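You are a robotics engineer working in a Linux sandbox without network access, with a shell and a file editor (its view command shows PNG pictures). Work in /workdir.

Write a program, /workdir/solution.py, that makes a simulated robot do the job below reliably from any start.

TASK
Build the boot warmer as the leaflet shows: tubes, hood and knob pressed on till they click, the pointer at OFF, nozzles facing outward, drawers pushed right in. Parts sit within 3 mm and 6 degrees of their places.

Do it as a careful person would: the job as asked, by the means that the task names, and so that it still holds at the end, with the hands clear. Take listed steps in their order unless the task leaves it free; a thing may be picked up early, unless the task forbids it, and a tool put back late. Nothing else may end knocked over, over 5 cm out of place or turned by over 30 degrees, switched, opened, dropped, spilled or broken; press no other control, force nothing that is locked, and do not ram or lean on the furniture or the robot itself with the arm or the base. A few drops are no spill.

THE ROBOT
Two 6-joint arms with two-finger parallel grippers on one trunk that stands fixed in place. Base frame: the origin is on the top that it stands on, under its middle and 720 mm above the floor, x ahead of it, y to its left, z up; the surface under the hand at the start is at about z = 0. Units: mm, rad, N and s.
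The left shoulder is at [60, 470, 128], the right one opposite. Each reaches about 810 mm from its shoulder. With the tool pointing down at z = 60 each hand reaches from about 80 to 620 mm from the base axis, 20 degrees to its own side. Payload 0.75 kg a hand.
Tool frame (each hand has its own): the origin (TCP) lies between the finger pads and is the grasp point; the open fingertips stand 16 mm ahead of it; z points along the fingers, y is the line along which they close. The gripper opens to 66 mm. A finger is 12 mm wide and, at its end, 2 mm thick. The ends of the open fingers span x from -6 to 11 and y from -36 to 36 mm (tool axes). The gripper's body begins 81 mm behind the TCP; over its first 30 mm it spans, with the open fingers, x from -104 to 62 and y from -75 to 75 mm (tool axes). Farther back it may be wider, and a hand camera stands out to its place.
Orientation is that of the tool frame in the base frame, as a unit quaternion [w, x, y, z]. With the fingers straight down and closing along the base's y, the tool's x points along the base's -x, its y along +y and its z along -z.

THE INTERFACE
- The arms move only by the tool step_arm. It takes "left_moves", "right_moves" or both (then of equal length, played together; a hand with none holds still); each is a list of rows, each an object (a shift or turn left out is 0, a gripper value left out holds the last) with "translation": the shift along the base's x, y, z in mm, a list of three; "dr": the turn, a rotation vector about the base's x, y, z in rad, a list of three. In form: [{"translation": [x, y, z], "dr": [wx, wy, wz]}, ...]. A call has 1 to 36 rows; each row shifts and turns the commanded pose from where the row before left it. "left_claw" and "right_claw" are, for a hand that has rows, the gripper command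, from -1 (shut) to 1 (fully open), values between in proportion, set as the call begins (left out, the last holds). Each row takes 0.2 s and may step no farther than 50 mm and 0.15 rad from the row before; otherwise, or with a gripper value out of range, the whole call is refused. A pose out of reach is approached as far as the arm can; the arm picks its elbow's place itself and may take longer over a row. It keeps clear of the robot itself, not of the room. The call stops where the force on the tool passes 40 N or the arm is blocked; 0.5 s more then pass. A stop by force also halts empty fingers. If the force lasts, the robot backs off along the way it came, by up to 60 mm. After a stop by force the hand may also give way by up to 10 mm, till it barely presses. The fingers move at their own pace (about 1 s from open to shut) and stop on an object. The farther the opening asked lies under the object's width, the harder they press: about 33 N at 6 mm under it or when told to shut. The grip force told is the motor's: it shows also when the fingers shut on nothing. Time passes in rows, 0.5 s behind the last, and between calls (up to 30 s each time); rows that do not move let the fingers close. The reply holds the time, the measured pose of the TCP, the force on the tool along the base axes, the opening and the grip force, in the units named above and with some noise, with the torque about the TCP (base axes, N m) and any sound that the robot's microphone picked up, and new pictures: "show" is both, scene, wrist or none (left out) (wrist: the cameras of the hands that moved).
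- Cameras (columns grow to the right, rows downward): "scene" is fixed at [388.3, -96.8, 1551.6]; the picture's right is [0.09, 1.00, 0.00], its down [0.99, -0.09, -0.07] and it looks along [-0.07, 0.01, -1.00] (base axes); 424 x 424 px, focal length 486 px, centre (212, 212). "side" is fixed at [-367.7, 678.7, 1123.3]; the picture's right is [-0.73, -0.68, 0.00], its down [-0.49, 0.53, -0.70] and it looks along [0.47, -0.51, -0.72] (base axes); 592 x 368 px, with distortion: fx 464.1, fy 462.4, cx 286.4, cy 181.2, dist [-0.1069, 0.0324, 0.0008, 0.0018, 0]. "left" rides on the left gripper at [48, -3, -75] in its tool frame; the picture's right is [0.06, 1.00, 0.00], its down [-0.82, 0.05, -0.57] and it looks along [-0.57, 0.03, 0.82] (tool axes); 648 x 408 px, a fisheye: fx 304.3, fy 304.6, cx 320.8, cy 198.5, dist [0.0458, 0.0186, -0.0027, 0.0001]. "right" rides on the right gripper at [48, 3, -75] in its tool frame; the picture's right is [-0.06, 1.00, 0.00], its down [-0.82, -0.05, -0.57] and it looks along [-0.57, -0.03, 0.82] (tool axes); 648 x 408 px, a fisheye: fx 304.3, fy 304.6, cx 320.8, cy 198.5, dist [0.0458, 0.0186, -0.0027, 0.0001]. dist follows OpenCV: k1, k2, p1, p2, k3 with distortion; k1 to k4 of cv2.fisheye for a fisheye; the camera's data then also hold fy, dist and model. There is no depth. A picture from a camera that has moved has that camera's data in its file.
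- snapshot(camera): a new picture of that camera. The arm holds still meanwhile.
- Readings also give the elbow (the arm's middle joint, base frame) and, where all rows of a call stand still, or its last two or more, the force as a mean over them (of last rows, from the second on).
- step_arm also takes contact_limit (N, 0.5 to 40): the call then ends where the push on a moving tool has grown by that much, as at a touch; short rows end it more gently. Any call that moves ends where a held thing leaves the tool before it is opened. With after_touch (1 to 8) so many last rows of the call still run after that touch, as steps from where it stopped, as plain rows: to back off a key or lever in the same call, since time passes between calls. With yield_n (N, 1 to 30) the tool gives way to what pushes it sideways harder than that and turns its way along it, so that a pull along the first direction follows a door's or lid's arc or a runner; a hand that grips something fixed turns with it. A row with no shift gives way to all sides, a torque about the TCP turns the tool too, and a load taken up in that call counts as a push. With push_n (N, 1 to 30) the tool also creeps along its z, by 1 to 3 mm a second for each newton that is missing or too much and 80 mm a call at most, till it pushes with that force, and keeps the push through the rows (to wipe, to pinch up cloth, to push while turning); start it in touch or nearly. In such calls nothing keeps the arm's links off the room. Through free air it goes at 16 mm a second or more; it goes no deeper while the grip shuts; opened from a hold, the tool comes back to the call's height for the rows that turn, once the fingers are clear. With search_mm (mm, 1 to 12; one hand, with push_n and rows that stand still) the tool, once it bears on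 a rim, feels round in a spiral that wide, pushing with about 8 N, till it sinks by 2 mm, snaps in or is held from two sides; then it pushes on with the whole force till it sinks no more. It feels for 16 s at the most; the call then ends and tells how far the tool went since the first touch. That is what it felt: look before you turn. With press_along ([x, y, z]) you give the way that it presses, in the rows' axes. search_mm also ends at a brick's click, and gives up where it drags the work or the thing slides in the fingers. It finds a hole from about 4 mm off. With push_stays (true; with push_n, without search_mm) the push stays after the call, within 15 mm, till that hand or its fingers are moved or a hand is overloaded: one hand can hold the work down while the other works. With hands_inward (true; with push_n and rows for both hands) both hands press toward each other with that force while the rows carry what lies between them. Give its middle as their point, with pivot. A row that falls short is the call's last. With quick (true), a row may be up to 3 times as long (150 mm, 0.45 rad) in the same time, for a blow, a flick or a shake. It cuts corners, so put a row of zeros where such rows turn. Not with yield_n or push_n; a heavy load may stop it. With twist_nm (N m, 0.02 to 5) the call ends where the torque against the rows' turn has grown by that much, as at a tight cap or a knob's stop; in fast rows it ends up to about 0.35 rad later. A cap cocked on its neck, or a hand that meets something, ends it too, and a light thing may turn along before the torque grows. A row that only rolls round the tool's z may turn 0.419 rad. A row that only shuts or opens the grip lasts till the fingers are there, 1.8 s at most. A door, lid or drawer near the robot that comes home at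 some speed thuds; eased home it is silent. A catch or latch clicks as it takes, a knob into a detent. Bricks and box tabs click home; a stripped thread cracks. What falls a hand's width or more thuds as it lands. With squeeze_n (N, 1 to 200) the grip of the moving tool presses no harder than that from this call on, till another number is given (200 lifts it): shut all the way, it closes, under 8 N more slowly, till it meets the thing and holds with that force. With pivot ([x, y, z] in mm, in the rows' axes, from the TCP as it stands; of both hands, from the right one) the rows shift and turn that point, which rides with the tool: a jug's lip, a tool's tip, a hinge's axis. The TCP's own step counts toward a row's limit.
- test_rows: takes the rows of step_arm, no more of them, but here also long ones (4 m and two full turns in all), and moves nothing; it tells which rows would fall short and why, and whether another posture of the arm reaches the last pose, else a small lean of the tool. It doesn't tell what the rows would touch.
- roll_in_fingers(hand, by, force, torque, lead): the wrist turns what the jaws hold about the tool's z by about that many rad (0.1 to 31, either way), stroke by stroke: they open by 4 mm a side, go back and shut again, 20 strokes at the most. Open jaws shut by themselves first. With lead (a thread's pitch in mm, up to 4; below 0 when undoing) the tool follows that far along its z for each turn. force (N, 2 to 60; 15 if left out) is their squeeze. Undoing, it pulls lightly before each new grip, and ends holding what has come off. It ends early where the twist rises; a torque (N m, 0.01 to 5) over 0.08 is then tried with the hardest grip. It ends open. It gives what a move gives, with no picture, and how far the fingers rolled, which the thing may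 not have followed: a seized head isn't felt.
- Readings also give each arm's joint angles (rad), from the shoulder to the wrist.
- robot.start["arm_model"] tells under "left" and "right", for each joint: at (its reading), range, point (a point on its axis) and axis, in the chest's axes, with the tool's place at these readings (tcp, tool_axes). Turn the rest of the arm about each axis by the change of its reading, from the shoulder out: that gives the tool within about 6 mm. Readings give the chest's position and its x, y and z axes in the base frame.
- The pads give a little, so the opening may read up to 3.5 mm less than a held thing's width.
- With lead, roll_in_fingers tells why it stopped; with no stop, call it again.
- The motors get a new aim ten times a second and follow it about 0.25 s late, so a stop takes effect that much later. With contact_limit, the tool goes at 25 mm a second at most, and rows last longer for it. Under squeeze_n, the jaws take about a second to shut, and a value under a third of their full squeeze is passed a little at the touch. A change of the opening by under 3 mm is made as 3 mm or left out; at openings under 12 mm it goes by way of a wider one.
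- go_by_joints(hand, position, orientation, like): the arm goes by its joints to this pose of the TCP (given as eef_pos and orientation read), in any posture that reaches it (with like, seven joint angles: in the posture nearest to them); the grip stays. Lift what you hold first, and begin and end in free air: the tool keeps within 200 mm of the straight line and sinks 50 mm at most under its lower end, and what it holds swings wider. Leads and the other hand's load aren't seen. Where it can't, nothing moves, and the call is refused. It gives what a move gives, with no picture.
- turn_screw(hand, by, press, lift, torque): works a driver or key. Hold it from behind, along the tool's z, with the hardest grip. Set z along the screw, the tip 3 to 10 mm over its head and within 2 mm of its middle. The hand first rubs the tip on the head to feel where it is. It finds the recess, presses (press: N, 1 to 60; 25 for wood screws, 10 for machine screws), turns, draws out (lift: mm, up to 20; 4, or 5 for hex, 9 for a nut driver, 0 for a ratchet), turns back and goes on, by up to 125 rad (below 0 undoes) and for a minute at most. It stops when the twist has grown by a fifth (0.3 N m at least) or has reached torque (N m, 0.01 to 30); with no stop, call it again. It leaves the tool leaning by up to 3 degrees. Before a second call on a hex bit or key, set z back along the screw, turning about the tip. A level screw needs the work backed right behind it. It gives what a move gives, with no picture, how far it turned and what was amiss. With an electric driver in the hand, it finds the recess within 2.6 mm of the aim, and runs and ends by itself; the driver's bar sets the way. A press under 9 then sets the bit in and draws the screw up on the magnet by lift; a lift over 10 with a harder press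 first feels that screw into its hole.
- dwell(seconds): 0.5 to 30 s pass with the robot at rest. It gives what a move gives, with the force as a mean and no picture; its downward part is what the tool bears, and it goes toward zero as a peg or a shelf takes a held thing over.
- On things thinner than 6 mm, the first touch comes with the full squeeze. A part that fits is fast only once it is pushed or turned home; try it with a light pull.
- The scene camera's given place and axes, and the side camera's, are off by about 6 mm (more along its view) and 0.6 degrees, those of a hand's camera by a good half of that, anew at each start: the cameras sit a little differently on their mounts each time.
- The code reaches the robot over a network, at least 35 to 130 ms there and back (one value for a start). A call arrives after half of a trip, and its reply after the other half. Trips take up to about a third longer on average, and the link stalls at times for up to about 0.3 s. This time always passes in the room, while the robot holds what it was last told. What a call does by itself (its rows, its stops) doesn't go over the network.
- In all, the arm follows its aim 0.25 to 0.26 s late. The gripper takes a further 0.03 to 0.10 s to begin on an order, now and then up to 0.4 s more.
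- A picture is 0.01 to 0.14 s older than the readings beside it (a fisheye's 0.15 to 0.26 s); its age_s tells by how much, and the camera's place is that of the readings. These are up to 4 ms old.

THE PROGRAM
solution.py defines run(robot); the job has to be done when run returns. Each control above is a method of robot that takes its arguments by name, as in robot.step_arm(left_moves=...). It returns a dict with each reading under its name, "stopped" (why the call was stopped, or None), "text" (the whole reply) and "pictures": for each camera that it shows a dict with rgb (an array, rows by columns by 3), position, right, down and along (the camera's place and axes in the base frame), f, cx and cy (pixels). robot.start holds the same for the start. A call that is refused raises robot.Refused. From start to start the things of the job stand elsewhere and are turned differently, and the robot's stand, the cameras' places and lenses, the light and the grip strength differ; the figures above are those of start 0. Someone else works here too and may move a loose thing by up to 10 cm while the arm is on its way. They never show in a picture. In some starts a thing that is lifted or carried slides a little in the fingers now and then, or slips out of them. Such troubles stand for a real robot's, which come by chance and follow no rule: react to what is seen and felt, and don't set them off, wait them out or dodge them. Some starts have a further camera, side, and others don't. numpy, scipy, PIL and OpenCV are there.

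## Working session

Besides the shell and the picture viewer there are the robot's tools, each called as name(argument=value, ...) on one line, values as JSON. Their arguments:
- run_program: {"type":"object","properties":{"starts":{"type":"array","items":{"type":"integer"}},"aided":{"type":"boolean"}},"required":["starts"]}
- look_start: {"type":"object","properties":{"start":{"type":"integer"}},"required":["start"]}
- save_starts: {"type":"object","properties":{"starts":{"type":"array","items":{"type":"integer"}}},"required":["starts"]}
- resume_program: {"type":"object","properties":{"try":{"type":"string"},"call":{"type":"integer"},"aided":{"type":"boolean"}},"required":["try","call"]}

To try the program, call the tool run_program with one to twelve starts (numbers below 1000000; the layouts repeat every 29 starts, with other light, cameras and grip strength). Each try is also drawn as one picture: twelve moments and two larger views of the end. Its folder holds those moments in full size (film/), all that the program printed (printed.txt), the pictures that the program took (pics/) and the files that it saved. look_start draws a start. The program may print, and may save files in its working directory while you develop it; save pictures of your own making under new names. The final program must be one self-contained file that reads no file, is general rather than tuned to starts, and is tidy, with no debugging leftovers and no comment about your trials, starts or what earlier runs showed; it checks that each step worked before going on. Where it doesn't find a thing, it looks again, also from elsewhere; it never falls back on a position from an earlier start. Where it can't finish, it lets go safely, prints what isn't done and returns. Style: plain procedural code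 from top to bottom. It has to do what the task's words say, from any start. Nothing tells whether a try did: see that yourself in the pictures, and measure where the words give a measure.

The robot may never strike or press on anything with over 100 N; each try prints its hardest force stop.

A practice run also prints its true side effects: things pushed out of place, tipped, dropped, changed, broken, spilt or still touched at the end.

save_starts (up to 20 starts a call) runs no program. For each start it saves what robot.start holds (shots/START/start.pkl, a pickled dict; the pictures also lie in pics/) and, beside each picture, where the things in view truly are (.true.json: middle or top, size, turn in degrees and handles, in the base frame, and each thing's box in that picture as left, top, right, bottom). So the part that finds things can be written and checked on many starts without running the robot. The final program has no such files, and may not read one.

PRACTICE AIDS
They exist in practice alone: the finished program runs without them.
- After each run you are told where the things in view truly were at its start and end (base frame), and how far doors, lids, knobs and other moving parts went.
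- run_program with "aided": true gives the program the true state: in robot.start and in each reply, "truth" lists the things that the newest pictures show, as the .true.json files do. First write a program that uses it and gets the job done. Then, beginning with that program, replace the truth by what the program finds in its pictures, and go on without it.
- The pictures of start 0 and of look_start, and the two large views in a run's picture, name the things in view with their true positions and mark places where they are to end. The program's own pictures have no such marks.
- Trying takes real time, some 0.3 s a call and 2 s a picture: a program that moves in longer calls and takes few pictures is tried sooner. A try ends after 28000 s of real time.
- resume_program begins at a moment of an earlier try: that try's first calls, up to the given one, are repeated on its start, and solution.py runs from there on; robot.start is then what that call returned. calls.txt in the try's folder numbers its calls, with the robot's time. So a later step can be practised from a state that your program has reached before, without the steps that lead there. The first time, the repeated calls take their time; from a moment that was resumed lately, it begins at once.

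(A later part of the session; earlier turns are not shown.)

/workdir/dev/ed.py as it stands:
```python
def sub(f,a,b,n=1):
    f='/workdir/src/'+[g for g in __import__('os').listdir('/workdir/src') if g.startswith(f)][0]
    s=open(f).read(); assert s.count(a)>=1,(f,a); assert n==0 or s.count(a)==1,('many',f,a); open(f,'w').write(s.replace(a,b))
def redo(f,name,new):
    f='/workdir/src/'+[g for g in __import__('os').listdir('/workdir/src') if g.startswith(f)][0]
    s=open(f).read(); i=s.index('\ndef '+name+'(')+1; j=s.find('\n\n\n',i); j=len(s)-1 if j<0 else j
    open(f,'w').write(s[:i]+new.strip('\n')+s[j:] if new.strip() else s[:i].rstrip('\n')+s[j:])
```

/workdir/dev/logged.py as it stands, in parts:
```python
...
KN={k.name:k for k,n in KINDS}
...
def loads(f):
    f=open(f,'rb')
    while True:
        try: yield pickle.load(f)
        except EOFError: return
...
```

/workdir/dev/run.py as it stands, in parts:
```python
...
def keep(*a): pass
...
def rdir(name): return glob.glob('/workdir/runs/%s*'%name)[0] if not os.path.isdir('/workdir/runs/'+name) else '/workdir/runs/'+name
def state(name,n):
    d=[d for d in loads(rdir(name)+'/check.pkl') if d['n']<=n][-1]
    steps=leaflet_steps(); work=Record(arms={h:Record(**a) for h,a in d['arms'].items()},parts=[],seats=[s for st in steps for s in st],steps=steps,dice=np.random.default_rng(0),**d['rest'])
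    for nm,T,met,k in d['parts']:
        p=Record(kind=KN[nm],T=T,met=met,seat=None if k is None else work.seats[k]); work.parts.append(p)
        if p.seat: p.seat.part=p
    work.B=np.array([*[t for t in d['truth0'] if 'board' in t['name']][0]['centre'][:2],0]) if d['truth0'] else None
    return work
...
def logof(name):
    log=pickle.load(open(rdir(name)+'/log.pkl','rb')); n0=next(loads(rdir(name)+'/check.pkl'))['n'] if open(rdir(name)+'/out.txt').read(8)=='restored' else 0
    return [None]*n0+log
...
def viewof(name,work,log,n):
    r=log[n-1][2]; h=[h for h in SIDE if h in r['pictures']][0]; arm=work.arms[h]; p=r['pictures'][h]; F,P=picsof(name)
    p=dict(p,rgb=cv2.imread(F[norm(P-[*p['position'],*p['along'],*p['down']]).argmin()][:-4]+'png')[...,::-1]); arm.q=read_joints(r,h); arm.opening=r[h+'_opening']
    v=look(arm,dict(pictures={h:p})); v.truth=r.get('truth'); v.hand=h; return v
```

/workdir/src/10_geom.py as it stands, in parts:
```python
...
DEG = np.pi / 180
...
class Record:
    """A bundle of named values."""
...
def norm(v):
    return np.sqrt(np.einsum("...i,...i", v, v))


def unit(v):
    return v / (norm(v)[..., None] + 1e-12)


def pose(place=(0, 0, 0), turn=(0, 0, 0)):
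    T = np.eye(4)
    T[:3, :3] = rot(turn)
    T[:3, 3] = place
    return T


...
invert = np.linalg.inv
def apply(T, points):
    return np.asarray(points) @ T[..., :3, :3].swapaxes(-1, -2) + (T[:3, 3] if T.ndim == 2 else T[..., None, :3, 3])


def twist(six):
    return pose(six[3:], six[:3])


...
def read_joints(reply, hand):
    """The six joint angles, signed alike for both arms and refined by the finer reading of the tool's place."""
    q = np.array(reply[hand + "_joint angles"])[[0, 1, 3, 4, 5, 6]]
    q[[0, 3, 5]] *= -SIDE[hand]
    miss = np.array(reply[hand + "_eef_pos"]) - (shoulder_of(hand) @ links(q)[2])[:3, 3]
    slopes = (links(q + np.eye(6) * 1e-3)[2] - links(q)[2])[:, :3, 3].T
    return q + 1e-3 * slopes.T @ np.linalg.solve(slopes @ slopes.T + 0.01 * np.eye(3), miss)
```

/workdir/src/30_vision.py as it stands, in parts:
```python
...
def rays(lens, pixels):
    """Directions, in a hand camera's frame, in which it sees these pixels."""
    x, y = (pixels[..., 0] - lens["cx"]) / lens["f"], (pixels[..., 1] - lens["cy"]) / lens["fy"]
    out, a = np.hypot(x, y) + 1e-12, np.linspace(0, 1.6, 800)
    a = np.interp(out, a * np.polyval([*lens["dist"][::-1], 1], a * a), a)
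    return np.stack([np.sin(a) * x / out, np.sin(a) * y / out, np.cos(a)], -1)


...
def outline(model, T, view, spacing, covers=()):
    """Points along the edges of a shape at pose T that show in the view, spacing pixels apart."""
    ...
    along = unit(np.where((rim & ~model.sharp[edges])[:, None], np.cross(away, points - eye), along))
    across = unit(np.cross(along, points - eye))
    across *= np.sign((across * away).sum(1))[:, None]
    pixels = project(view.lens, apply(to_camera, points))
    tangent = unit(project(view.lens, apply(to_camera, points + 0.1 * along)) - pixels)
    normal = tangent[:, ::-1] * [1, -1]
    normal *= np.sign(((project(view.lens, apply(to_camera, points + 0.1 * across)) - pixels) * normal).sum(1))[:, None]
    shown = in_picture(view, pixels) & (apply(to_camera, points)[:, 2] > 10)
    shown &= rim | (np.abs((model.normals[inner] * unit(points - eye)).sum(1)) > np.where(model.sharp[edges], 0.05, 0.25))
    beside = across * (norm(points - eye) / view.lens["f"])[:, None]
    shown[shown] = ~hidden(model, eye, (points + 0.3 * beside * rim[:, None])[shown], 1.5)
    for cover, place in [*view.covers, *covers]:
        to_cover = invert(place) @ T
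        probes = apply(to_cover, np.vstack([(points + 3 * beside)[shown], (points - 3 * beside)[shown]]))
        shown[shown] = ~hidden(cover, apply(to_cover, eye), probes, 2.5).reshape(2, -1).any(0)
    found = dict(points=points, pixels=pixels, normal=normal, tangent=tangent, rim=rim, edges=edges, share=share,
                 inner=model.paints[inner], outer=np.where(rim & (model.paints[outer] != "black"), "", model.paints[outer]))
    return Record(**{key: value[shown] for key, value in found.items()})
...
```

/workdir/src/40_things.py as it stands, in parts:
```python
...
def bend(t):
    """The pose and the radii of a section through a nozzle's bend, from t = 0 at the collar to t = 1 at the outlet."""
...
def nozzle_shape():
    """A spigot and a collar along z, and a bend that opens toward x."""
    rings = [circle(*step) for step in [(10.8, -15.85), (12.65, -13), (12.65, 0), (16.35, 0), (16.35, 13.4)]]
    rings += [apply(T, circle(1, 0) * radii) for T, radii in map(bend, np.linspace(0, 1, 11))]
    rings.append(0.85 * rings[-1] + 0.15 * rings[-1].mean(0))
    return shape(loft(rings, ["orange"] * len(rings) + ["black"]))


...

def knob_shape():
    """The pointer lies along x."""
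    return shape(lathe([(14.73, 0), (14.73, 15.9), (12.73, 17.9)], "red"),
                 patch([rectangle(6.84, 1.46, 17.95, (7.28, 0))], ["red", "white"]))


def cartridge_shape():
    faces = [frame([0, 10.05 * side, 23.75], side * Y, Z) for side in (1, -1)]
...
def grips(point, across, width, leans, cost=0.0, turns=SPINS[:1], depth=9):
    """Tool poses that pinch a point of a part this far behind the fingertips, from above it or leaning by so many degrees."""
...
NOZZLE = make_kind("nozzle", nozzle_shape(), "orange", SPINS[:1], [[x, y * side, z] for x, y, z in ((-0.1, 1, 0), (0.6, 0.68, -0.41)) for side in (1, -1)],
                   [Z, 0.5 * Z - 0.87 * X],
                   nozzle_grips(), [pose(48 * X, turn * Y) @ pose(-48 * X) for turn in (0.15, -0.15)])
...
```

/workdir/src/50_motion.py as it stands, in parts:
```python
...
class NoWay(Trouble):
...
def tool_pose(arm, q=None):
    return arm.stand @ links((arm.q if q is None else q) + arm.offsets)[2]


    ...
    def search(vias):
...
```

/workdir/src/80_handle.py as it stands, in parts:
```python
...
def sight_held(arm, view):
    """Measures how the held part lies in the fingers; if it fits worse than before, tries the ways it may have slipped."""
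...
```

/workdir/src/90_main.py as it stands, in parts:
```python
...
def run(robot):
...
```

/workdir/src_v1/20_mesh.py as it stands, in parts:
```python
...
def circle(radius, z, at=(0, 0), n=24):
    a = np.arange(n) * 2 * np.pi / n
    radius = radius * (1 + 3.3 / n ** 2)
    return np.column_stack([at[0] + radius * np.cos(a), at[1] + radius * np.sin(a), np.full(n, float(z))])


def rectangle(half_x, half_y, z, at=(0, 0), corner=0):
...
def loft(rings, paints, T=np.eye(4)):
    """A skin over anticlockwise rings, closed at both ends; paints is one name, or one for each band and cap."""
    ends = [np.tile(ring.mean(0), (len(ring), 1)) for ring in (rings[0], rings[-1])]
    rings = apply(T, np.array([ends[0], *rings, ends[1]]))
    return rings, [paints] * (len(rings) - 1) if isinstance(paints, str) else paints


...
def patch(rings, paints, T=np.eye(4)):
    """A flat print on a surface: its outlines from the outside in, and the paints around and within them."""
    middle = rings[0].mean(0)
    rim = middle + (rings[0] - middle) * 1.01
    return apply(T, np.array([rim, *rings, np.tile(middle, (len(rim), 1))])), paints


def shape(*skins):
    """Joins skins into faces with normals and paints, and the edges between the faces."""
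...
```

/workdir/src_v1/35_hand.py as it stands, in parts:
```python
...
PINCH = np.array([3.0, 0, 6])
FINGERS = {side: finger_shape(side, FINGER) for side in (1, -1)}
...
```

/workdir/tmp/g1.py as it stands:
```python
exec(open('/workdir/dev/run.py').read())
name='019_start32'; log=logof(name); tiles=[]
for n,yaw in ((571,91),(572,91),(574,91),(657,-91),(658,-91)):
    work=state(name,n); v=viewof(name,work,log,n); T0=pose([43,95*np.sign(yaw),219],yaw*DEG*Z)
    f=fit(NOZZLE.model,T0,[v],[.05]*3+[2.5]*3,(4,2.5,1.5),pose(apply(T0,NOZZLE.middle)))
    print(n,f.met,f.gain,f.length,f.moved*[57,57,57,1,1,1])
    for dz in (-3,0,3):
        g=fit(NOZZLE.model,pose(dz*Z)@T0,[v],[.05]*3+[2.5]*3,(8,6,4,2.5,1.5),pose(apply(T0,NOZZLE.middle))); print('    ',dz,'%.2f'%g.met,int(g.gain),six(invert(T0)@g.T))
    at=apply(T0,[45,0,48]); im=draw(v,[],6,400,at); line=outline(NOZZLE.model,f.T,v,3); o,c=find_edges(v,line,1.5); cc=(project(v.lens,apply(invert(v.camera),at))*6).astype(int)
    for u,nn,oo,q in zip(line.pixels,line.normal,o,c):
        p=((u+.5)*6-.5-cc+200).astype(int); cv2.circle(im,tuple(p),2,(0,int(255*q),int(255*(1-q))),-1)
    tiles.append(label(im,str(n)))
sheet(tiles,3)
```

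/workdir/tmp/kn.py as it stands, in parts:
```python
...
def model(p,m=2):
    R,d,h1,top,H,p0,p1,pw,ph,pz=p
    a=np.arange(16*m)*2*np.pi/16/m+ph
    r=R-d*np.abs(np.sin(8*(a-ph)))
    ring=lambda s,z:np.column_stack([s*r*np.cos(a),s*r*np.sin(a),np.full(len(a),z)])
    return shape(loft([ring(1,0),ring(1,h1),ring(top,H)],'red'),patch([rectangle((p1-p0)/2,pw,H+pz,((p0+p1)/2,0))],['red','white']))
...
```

```bash
cd /workdir && export OMP_NUM_THREADS=1 OPENBLAS_NUM_THREADS=1; cat > tmp/e.py <<'E'
exec(open('/workdir/dev/ed.py').read())
redo('40','knob_shape','''
def knob_shape():
    """A fluted grip; the pointer lies along x."""
    flutes = circle(1, 0, n=32) * np.tile([[14.42], [14.8]], (16, 1))
    return shape(loft([flutes, flutes + 14 * Z, 0.91 * flutes + 18 * Z], "red"),
                 patch([rectangle(6.72, 1.42, 18.2, (6.72, 0))], ["red", "white"]))
''')
sub('40',"rings.append(0.85 * rings[-1] + 0.15 * rings[-1].mean(0))","rings.append(0.85 * rings[-1] + 0.15 * apply(bend(1)[0], 3 * Z))")
sub('30',"""    shown &= rim | (np.abs((model.normals[inner] * unit(points - eye)).sum(1)) > np.where(model.sharp[edges], 0.05, 0.25))
""","""    facing = (model.normals[[inner, outer]] * unit(eye - points)).sum(-1)
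    shown &= rim | np.where(model.sharp[edges], facing[0] > 0.05, facing.max(0) > 0.25)
""")
sub('30',"model.normals[[inner, outer]]","model.normals[np.array([inner, outer])]")
E
python3 tmp/e.py; python3 tmp/g1.py; cat > tmp/r1.py <<'E'
exec(open('/workdir/dev/run.py').read())
import re
def doubt(kind,grip,width,arm):
    view=Record(colour=np.zeros((408,648)),lens=arm.lens,camera=arm.mount,covers=[(FINGERS[s],pose(s*width/2*Y)) for s in (1,-1)])
    T=invert(grip); line=outline(kind.model,T,view,8); m=line.outer!=line.inner
    P=apply(T,line.points[m]); d=norm(P-arm.mount[:3,3])
    planes=unit(np.cross(rays(arm.lens,line.pixels[m]),rays(arm.lens,(line.pixels+line.tangent)[m])))@arm.mount[:3,:3].T
    S=np.hstack([np.cross(P-PINCH,planes),planes]); w=8/(d*0+30)/(0.3**2+(d/304)**2)*np.minimum(d/80,1)
    C=invert(S.T*w@S+np.diag(1/np.square([.08,.1,.08,3,1,3])))
    J=np.hstack([np.cross(np.eye(3),T[:3,3]-PINCH).T,np.eye(3)]); z=T[:3,2]
    return np.sqrt(np.trace(J@C@J.T)),np.sqrt(z@C[:3,:3]@z)/DEG,norm(apply(T,kind.few)-arm.mount[:3,3]).min(),m.sum()*8
rows=[]
for name in sys.argv[1:]:
    work=state(name,300)
    for seg in open(rdir(name)+'/out.txt').read().split('== #')[1:]:
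        m=re.match(r'(\d+) t=\d+ (.*?) (left|right) cost \S+ grip (\d+)',seg)
        if not m: continue
        K=KN[m[2]]; g=int(m[4]); H=re.findall(r'held (\S+) .*err\[(.*?)\]',seg)
        if H: rows.append((m[2],doubt(K,K.grips[g],K.widths[g],work.arms[m[3]]),name[9:],m[1],g,min(float(h[0]) for h in H),max(norm(np.array(h[1].split(),float)) for h in H)))
seen={}
for r in rows: seen.setdefault((r[0],r[4]),[]).append(r)
for k,rs in sorted(seen.items(),key=lambda kv:(kv[0][0],kv[1][0][1][0])):
    if k[0] in os.environ.get('K',k[0]): print(k[0][:6],k[1],'%.1f %.1f near %.0f len %d'%rs[0][1],'met',' '.join('%.2f'%r[5] for r in rs),'err',' '.join('%.1f'%r[6] for r in rs))
E
python3 tmp/r1.py 019_start29 019_start30 019_start31 019_start32 019_start33 019_start34 018_start11
```

```text
571 0.7461108222236029 189.92186034818192 396 [ 1.1  0.4  0.1 -0.1  1.3  4.5]
     -3 0.76 198 [ 0.3 -0.6  0.2  1.4  0.1  3.6]
     0 0.74 185 [ 0.3 -1.   0.1  1.7  0.1  4.1]
     3 0.74 188 [ 0.2 -1.4 -0.1  1.9  0.1  4.6]
572 0.7362988031102707 185.81726614013104 387 [ 1.4  0.2 -0.4  0.3  1.1  4.5]
     -3 0.76 196 [ 0.  -1.2 -0.4  1.5 -0.2  4. ]
     0 0.75 193 [ 0.1 -1.4 -0.4  1.6 -0.2  4.2]
     3 0.77 200 [ 0.  -1.4 -0.4  1.7 -0.2  4.3]
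574 0.675397498373545 197.9629468569155 459 [ 2.1 -0.5  0.3  0.3  1.2  0.2]
     -3 0.66 192 [-0.6 -2.   0.1  1.9 -0.7 -0.7]
     0 0.69 202 [-0.6 -2.2  0.3  2.1 -0.7 -0.3]
     3 0.67 195 [-0.6 -2.1  0.3  2.  -0.7 -0.2]
657 0.7269239240204206 190.9572763165154 417 [-1.3 -0.1  0.7  0.9 -0.4  3.3]
     -3 0.74 199 [ 0.3 -0.9  0.7  0.5  0.9  2.4]
     0 0.73 192 [ 0.  -1.3  0.6  0.9  0.7  2.9]
     3 0.74 193 [-0.2 -1.5  0.5  1.   0.6  3.1]
658 0.7127747742052956 185.49238287974322 411 [-0.1 -0.3  0.6  1.  -0.4  2.9]
     -3 0.72 190 [0.3 0.2 0.5 0.2 1.  2.5]
     0 0.71 188 [ 0.4 -0.3  0.7  0.5  1.   2.9]
     3 0.72 192 [ 0.5 -0.7  0.8  0.9  1.1  3.2]
cartri 104 0.5 0.9 near 77 len 920 met 0.91 err 1.0
cartri 114 0.6 1.1 near 84 len 912 met 0.91 err 0.8
cartri 99 0.6 1.1 near 88 len 872 met 0.83 err 1.1
cartri 175 0.7 0.8 near 91 len 720 met 0.68 err 0.8
cartri 117 0.8 0.6 near 78 len 632 met 0.68 err 0.8
cartri 20 1.0 0.6 near 72 len 480 met 0.92 0.70 err 0.8 0.6
cartri 22 1.1 0.6 near 80 len 448 met 0.95 0.59 err 0.6 0.8
cartri 100 1.2 0.7 near 95 len 424 met 0.66 err 0.6
cartri 96 1.5 0.6 near 85 len 456 met 0.78 err 0.8
cartri 24 2.2 0.5 near 81 len 456 met 0.80 err 0.8
cartri 21 3.3 0.6 near 87 len 432 met 0.68 0.77 0.90 0.62 0.70 err 0.9 0.9 1.0 1.2 1.0
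drawer 0 0.5 0.5 near 73 len 944 met 0.64 0.62 err 0.8 0.9
drawer 1 0.7 0.3 near 72 len 1096 met 0.54 0.66 0.69 0.67 err 0.9 1.1 1.1 0.6
drawer 2 1.6 1.4 near 81 len 416 met 0.73 0.65 0.63 0.64 0.65 0.62 0.58 0.62 0.55 0.65 err 2.1 2.8 1.8 1.7 2.7 2.7 4.0 3.6 2.4 2.5
hood 22 0.3 0.2 near 81 len 3000 met 0.88 0.87 err 0.9 0.7
hood 21 0.4 0.2 near 83 len 3304 met 0.86 err 0.9
hood 26 0.4 0.2 near 86 len 3280 met 0.86 0.86 err 0.9 1.1
hood 19 0.4 0.2 near 89 len 3208 met 0.86 0.87 err 0.5 1.1
knob 184 0.9 2.2 near 77 len 448 met 0.53 err 9.7
knob 200 0.9 2.4 near 83 len 424 met 0.55 err 1.0
knob 193 1.0 2.4 near 82 len 424 met 0.67 err 0.5
knob 297 1.0 2.4 near 86 len 432 met 0.67 0.60 err 2.0 1.0
knob 290 1.0 1.9 near 83 len 424 met 0.62 err 0.9
knob 198 1.1 2.0 near 86 len 424 met 0.59 err 0.2
knob 221 1.2 3.1 near 86 len 384 met 0.56 err 0.9
long t 64 0.4 4.0 near 26 len 1104 met 0.42 0.45 0.56 0.45 err 0.8 0.9 1.0 1.2
long t 66 0.5 3.3 near 32 len 1368 met 0.54 0.00 err 1.2 36.4
long t 67 0.5 4.4 near 47 len 856 met 0.42 err 1.1
long t 60 0.6 4.2 near 55 len 824 met 0.45 err 2.1
long t 58 0.6 3.9 near 46 len 840 met 0.39 err 1.1
long t 28 0.6 4.0 near 65 len 936 met 0.65 err 2.4
long t 40 0.7 3.6 near 59 len 952 met 0.59 err 1.0
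long t 91 1.4 4.1 near 63 len 880 met 0.50 err 2.5
long t 89 1.6 4.2 near 67 len 792 met 0.51 err 1.9
long t 87 1.8 4.1 near 51 len 736 met 0.48 err 2.0
long t 102 1.9 4.0 near 26 len 800 met 0.41 err 2.2
nozzle 185 0.4 0.9 near 56 len 920 met 0.52 err 1.6
nozzle 797 0.5 0.9 near 52 len 864 met 0.49 err 1.5
nozzle 162 0.5 0.9 near 62 len 824 met 0.51 err 1.7
nozzle 590 0.6 1.7 near 74 len 744 met 0.73 err 1.1
nozzle 916 0.6 2.3 near 81 len 744 met 0.28 err 3.7
nozzle 613 0.6 1.5 near 62 len 688 met 0.64 err 1.0
nozzle 188 0.6 1.1 near 73 len 752 met 0.53 err 1.4
nozzle 155 0.6 2.8 near 77 len 792 met 0.34 err 1.5
nozzle 163 0.6 1.3 near 61 len 728 met 0.74 err 1.5
nozzle 56 0.6 1.3 near 65 len 736 met 0.62 err 1.7
nozzle 606 0.6 1.4 near 75 len 792 met 0.61 err 2.5
nozzle 620 0.7 2.2 near 85 len 696 met 0.53 err 1.2
nozzle 825 0.7 1.0 near 79 len 896 met 0.63 err 1.2
nozzle 4 0.7 0.9 near 73 len 568 met 0.60 0.53 0.61 0.60 0.60 0.54 err 2.0 1.7 1.8 1.4 1.5 1.1
nozzle 6 0.8 1.0 near 67 len 672 met 0.66 0.55 0.59 0.76 0.80 0.79 err 1.8 1.2 1.3 0.3 1.4 1.2
nozzle 268 0.8 0.9 near 78 len 752 met 0.60 err 0.9
nozzle 270 0.8 0.9 near 73 len 712 met 0.73 err 0.9
nozzle 701 0.8 1.1 near 84 len 536 met 0.80 err 1.1
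nozzle 289 0.8 0.9 near 57 len 768 met 0.23 err 1.2
nozzle 853 1.0 1.5 near 75 len 664 met 0.57 err 1.4
nozzle 281 1.1 1.1 near 71 len 528 met 0.69 err 2.0
nozzle 439 1.1 0.8 near 63 len 792 met 0.70 err 1.2
nozzle 2 1.2 0.8 near 77 len 584 met 0.60 0.61 0.54 0.66 0.62 0.65 err 1.5 1.4 1.7 1.4 1.8 1.6
nozzle 369 1.2 1.1 near 70 len 616 met 0.81 err 1.5
nozzle 3 1.5 1.1 near 54 len 640 met 0.47 err 1.3
nozzle 427 1.7 1.1 near 71 len 648 met 0.66 err 5.0
nozzle 5 1.8 1.1 near 42 len 864 met 0.30 0.44 err 10.7 1.6
nozzle 275 1.8 1.1 near 63 len 664 met 0.50 err 0.9
nozzle 277 1.9 1.2 near 60 len 664 met 0.58 err 2.3
short  48 0.4 3.5 near 43 len 1120 met 0.56 0.56 err 1.3 1.0
short  50 0.5 3.2 near 40 len 1216 met 0.64 err 0.9
short  54 0.5 3.3 near 46 len 1040 met 0.60 0.60 0.59 err 1.2 1.1 0.8
short  56 0.5 3.6 near 44 len 840 met 0.47 0.59 err 0.9 1.1
short  63 0.6 4.1 near 62 len 840 met 0.56 err 1.4
short  57 0.6 3.3 near 78 len 880 met 0.57 err 1.1
short  61 0.8 4.2 near 64 len 840 met 0.52 0.50 err 1.8 1.6
short  60 1.3 3.9 near 57 len 664 met 0.47 0.54 err 1.4 1.2
```

```bash
cd /workdir && cat > tmp/s1.py <<'E'
import re,sys,glob,numpy as np
for f in sorted(sum([glob.glob('runs/%s*/out.txt'%a) for a in sys.argv[1:]],[])):
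    for seg in open(f).read().split('== #')[1:]:
        for k,m in enumerate(re.finditer(r'held (\S+) (\S+) \[(.*?)\] open (\S+) err\[(.*?)\] (.*)',seg)):
            d=np.array(m[3].split(),float); e=np.linalg.norm(np.array(m[5].split(),float))
            if np.abs(d[:3]).max()>4 or np.abs(d[3:]).max()>3.5 or e>3.5: print(f[5:-8],seg.split(' cost')[0].replace(' t=',' ')[:28],'g'+re.search(r'grip (\d+)',seg)[1],k,m[1],m[2],d.tolist(),'err %.1f'%e,m[6])
E
python3 tmp/s1.py 019 018 015 | grep -v "start34 392"
```

```text
018_start11 541 954 nozzle right g590 0 0.73 336 [0.3, 0.8, 0.7, 1.0, -0.1, -4.1] err 0.4 yaw -86/-86 tilt 89/89
019_start29 255 491 knob right g184 0 0.57 142 [-1.3, -7.5, 1.4, -4.2, 0.4, 6.6] err 9.7 yaw 81/-97 tilt 6/0
019_start29 255 491 knob right g184 1 0.54 133 [0.1, 0.1, -0.1, -0.1, -0.0, 0.2] err 9.3 yaw 90/-89 tilt 1/7
019_start29 255 491 knob right g184 2 0.53 136 [-0.2, -0.9, 0.1, -0.0, -0.0, 0.1] err 9.7 yaw 90/-88 tilt 1/6
019_start29 255 491 knob right g184 3 0.67 190 [-0.9, -2.2, -2.2, 5.5, -0.6, -6.6] err 3.2 yaw 92/-88 tilt 3/8
019_start30 593 1037 nozzle left g268 0 0.60 150 [-3.3, 7.3, -4.9, -3.5, 1.5, 8.4] err 0.7 yaw -55/-56 tilt 9/10
019_start31 482 890 nozzle right g2 0 0.76 330 [0.9, 0.5, 16.0, -0.9, -0.1, -1.8] err 1.0 yaw -16/-16 tilt 2/2
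019_start31 513 936 nozzle left g5 1 0.30 18 [4.8, -19.5, 6.9, -4.6, -2.5, 6.6] err 10.7 yaw 84/79 tilt 18/4
019_start31 513 936 nozzle left g5 2 0.40 232 [-9.7, 20.9, 3.9, 4.7, 0.6, -5.6] err 1.6 yaw 87/86 tilt 24/22
019_start31 589 1086 nozzle left g797 0 0.51 302 [-2.9, -0.2, 5.7, -0.9, -1.1, -0.2] err 1.5 yaw -121/-120 tilt 116/117
019_start31 622 1148 nozzle right g427 0 0.66 255 [0.8, -0.6, 0.6, -0.5, 1.4, 1.3] err 3.8 yaw -107/-112 tilt 114/113
019_start31 622 1148 nozzle right g427 1 0.68 245 [-0.3, -0.9, -0.7, -0.6, 0.1, 0.3] err 4.3 yaw -87/-82 tilt 4/1
019_start31 622 1148 nozzle right g427 2 0.71 268 [0.3, -3.1, 1.0, -0.8, -0.3, -0.4] err 3.8 yaw -88/-86 tilt 2/3
019_start31 622 1148 nozzle right g427 3 0.74 269 [0.2, 1.3, -0.3, -0.4, 0.1, 0.2] err 4.0 yaw -91/-89 tilt 1/5
019_start31 622 1148 nozzle right g427 4 0.74 270 [-0.2, 1.1, -0.6, -0.4, 0.2, 0.1] err 3.5 yaw -91/-88 tilt 1/6
019_start31 622 1148 nozzle right g427 5 0.77 286 [-0.4, 0.4, -0.6, -0.1, 0.1, -0.0] err 4.0 yaw -90/-88 tilt 1/5
019_start31 622 1148 nozzle right g427 6 0.75 268 [-0.4, 0.5, -0.7, -0.4, 0.2, 0.2] err 5.0 yaw -90/-88 tilt 1/6
019_start31 622 1148 nozzle right g427 7 0.77 288 [-1.3, 0.6, -0.6, -0.5, -0.7, 0.5] err 3.7 yaw 179/-179 tilt 3/7
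019_start31 622 1148 nozzle right g427 8 0.77 289 [-0.2, -0.0, 0.0, -0.0, 0.0, 0.1] err 4.4 yaw 180/-178 tilt 1/7
019_start31 739 1338 nozzle right g6 0 0.55 180 [3.0, -6.8, -3.0, -0.3, -1.0, 1.2] err 1.1 yaw -179/-177 tilt 13/16
019_start31 739 1338 nozzle right g6 1 0.80 316 [0.1, -1.7, -5.8, 1.0, 0.2, 0.4] err 0.9 yaw -86/-85 tilt 2/3
019_start32 114 285 nozzle right g270 0 0.73 265 [-6.1, -3.2, -5.4, -2.5, 1.7, 3.9] err 0.9 yaw 144/143 tilt 58/58
019_start32 144 331 drawer right g2 1 0.67 352 [-0.1, 0.1, -0.0, 0.3, 0.1, -0.6] err 4.0 yaw -90/-90 tilt 4/3
019_start32 260 482 hood left g19 2 0.90 2008 [-0.4, 3.0, 0.1, -2.4, -0.1, 4.1] err 0.9 yaw 90/90 tilt 3/3
019_start32 571 924 nozzle left g6 0 0.59 190 [5.1, -11.5, -7.3, 1.8, -2.9, 4.0] err 1.3 yaw 99/101 tilt 4/6
019_start32 597 957 nozzle right g916 0 0.28 84 [-8.1, 43.1, -2.0, -6.7, -0.5, 8.9] err 3.0 yaw -133/-135 tilt 85/99
019_start32 597 957 nozzle right g916 1 0.30 82 [-0.5, 0.8, 0.1, -0.3, 0.1, 1.0] err 3.7 yaw -89/-103 tilt 1/23
019_start32 597 957 nozzle right g916 2 0.30 89 [-0.2, 0.1, 0.4, -0.3, -0.0, 0.7] err 3.6 yaw -90/-105 tilt 0/22
019_start32 657 1047 nozzle right g6 0 0.80 314 [-0.8, -10.5, -0.9, -0.5, 0.5, 4.3] err 1.4 yaw -90/-91 tilt 1/0
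019_start32 682 1076 nozzle right g6 0 0.79 308 [-0.3, -12.8, 0.5, -0.7, -0.1, 5.1] err 1.2 yaw -91/-90 tilt 2/1
019_start33 44 226 drawer right g2 0 0.62 299 [0.4, 0.4, 0.2, 0.7, 0.0, -0.8] err 3.6 yaw 157/157 tilt 1/0
019_start33 217 496 cartridge left g175 0 0.86 536 [-0.2, 7.5, -0.4, -0.1, -0.2, -1.1] err 0.6 yaw 58/58 tilt 98/97
019_start33 508 972 nozzle left g275 0 0.50 204 [-1.2, -1.1, -5.2, -0.1, -1.2, 0.5] err 0.9 yaw 73/73 tilt 64/64
```

```bash
cd /workdir && export OMP_NUM_THREADS=1 OPENBLAS_NUM_THREADS=1; cat > tmp/h2.py <<'E'
exec(open('/workdir/dev/run.py').read())
import re
# replays the in-hand sightings of logged legs; P=1 adds a slip before the second
def note(*a): pass
if os.environ.get('X'): exec(open(os.environ['X']).read())
dice=np.random.default_rng(0); pre=sys.argv[1]; P=int(os.environ.get('P',0)); E=[]; t0=time.process_time()
for name in sys.argv[2:]:
  log=logof(name); D=list(loads(rdir(name)+'/keep.pkl')); L=[re.match(r'(\d+) t=\d+ (.*?) (left|right) cost \S+ grip (\d+)',s) for s in open(rdir(name)+'/out.txt').read().split('== #')[1:]]; L=[m for m in L if m]
  for i,m in enumerate(L):
    a,b=int(m[1]),int(L[i+1][1]) if i+1<len(L) else 9999; K=KN[m[2]]; h=m[3]; g=min(int(m[4]),len(K.grips)-1)
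    if pre!='all' and not any(p in m[2] for p in pre.split(',')): continue
    ds=[d for d in D if a<d['n']<=b and d['name']==m[2] and h in log[d['n']-1][2]['pictures']]; held=[d for d in ds if log[d['n']-1][2][h+'_grasp_force']>15][:2]
    if not held: continue
    work=state(name,a); arm=work.arms[h]; n0=next(n for n in range(a+1,b) if log[n-1][1].get(h+'_claw')==-1)
    T0=[d for d in ds if d['n']<n0][-1]['T']; tool=tool_pose(arm,read_joints(log[n0-2][2],h))
    p=Record(kind=K,in_hand=invert(tool)@T0,met_in_hand=0,pinched=apply(invert(T0)@tool,PINCH),width=5); arm.held=p; out=[]
    for k,d in enumerate(held):
        v=viewof(name,work,log,d['n'])
        if P and k==1: p.in_hand=pose(PINCH)@twist(dice.normal(size=6)*[.01,.13,.01,3,.3,4.5]+dice.normal(size=6)*[.1,0,.1,0,1,0]*(K is NOZZLE))@pose(-PINCH)@p.in_hand
        sight_held(arm,v) if sight_held.__code__.co_argcount==2 else sight_held(work,arm,v)
        c=apply(p.T,K.middle)+work.B; t=min([t for t in d['truth'] if K.name.split()[-1] in t['name']],key=lambda t:norm(c-t['centre']),default=None)
        if not t: continue
        e=norm(c-t['centre']); dt=np.degrees(np.arccos(p.T[2,2]))-t['tilt']; dy=(np.degrees(np.arctan2(p.T[1,0],p.T[0,0]))-t['yaw']+90)%180-90 if K not in TUBES else 0
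        E.append((e,abs(dt),abs(dy)))
        if e>3 or abs(dt)>4.5 or abs(dy)>3.5: print(name[9:],d['n'],m[2][:6],'g',g,k,'met %.2f err %.1f tilt %.0f yaw %.0f'%(p.met_in_hand,e,dt,dy),flush=True)
E=np.array(E); print(len(E),'mean',E.mean(0).round(2).tolist(),'cpu %.0f'%(time.process_time()-t0))
E
R="019_start29 019_start30 019_start31 019_start32 019_start33 019_start34"; (python3 tmp/h2.py all $R > tmp/o1.txt &  P=1 python3 tmp/h2.py all $R > tmp/o2.txt; wait); cat tmp/o1.txt; echo; cat tmp/o2.txt
```

```text
31 530 nozzle g 5 1 met 0.31 err 1.1 tilt 1 yaw 11
31 636 nozzle g 427 0 met 0.64 err 3.8 tilt 2 yaw 6
31 638 nozzle g 427 1 met 0.69 err 3.5 tilt 4 yaw -3
32 159 drawer g 2 1 met 0.67 err 3.9 tilt 1 yaw 0
32 613 nozzle g 916 0 met 0.34 err 6.2 tilt -17 yaw -0
32 615 nozzle g 916 1 met 0.36 err 6.2 tilt -21 yaw 10
32 669 nozzle g 6 0 met 0.66 err 4.3 tilt 10 yaw -1
32 694 nozzle g 6 0 met 0.64 err 4.3 tilt 11 yaw -1
33 57 drawer g 2 0 met 0.62 err 3.6 tilt 1 yaw 0
34 405 long t g 66 0 met 0.39 err 17.3 tilt -1 yaw 0
34 407 long t g 66 1 met 0.39 err 17.9 tilt 1 yaw 0
214 mean [1.35, 0.95, 0.5] cpu 365

29 325 long t g 64 1 met 0.33 err 5.3 tilt 5 yaw 0
30 153 drawer g 2 1 met 0.68 err 3.4 tilt 0 yaw -0
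30 370 long t g 102 1 met 0.48 err 14.7 tilt 5 yaw 0
31 126 cartri g 22 1 met 0.62 err 3.1 tilt 4 yaw -1
31 530 nozzle g 5 1 met 0.37 err 5.8 tilt 8 yaw 7
31 565 nozzle g 289 1 met 0.45 err 3.9 tilt 7 yaw -6
31 636 nozzle g 427 0 met 0.64 err 3.8 tilt 2 yaw 6
31 638 nozzle g 427 1 met 0.68 err 4.2 tilt 3 yaw 1
32 159 drawer g 2 1 met 0.68 err 4.1 tilt 1 yaw 0
32 613 nozzle g 916 0 met 0.34 err 6.2 tilt -17 yaw -0
32 615 nozzle g 916 1 met 0.40 err 10.7 tilt -17 yaw 5
32 669 nozzle g 6 0 met 0.66 err 4.3 tilt 10 yaw -1
32 694 nozzle g 6 0 met 0.64 err 4.3 tilt 11 yaw -1
33 57 drawer g 2 0 met 0.62 err 3.6 tilt 1 yaw 0
33 523 nozzle g 275 1 met 0.50 err 1.2 tilt 0 yaw 5
33 556 nozzle g 155 1 met 0.66 err 2.1 tilt 5 yaw 3
34 405 long t g 66 0 met 0.39 err 17.3 tilt -1 yaw 0
34 407 long t g 66 1 met 0.39 err 14.3 tilt 2 yaw 0
214 mean [1.52, 1.13, 0.54] cpu 479
```

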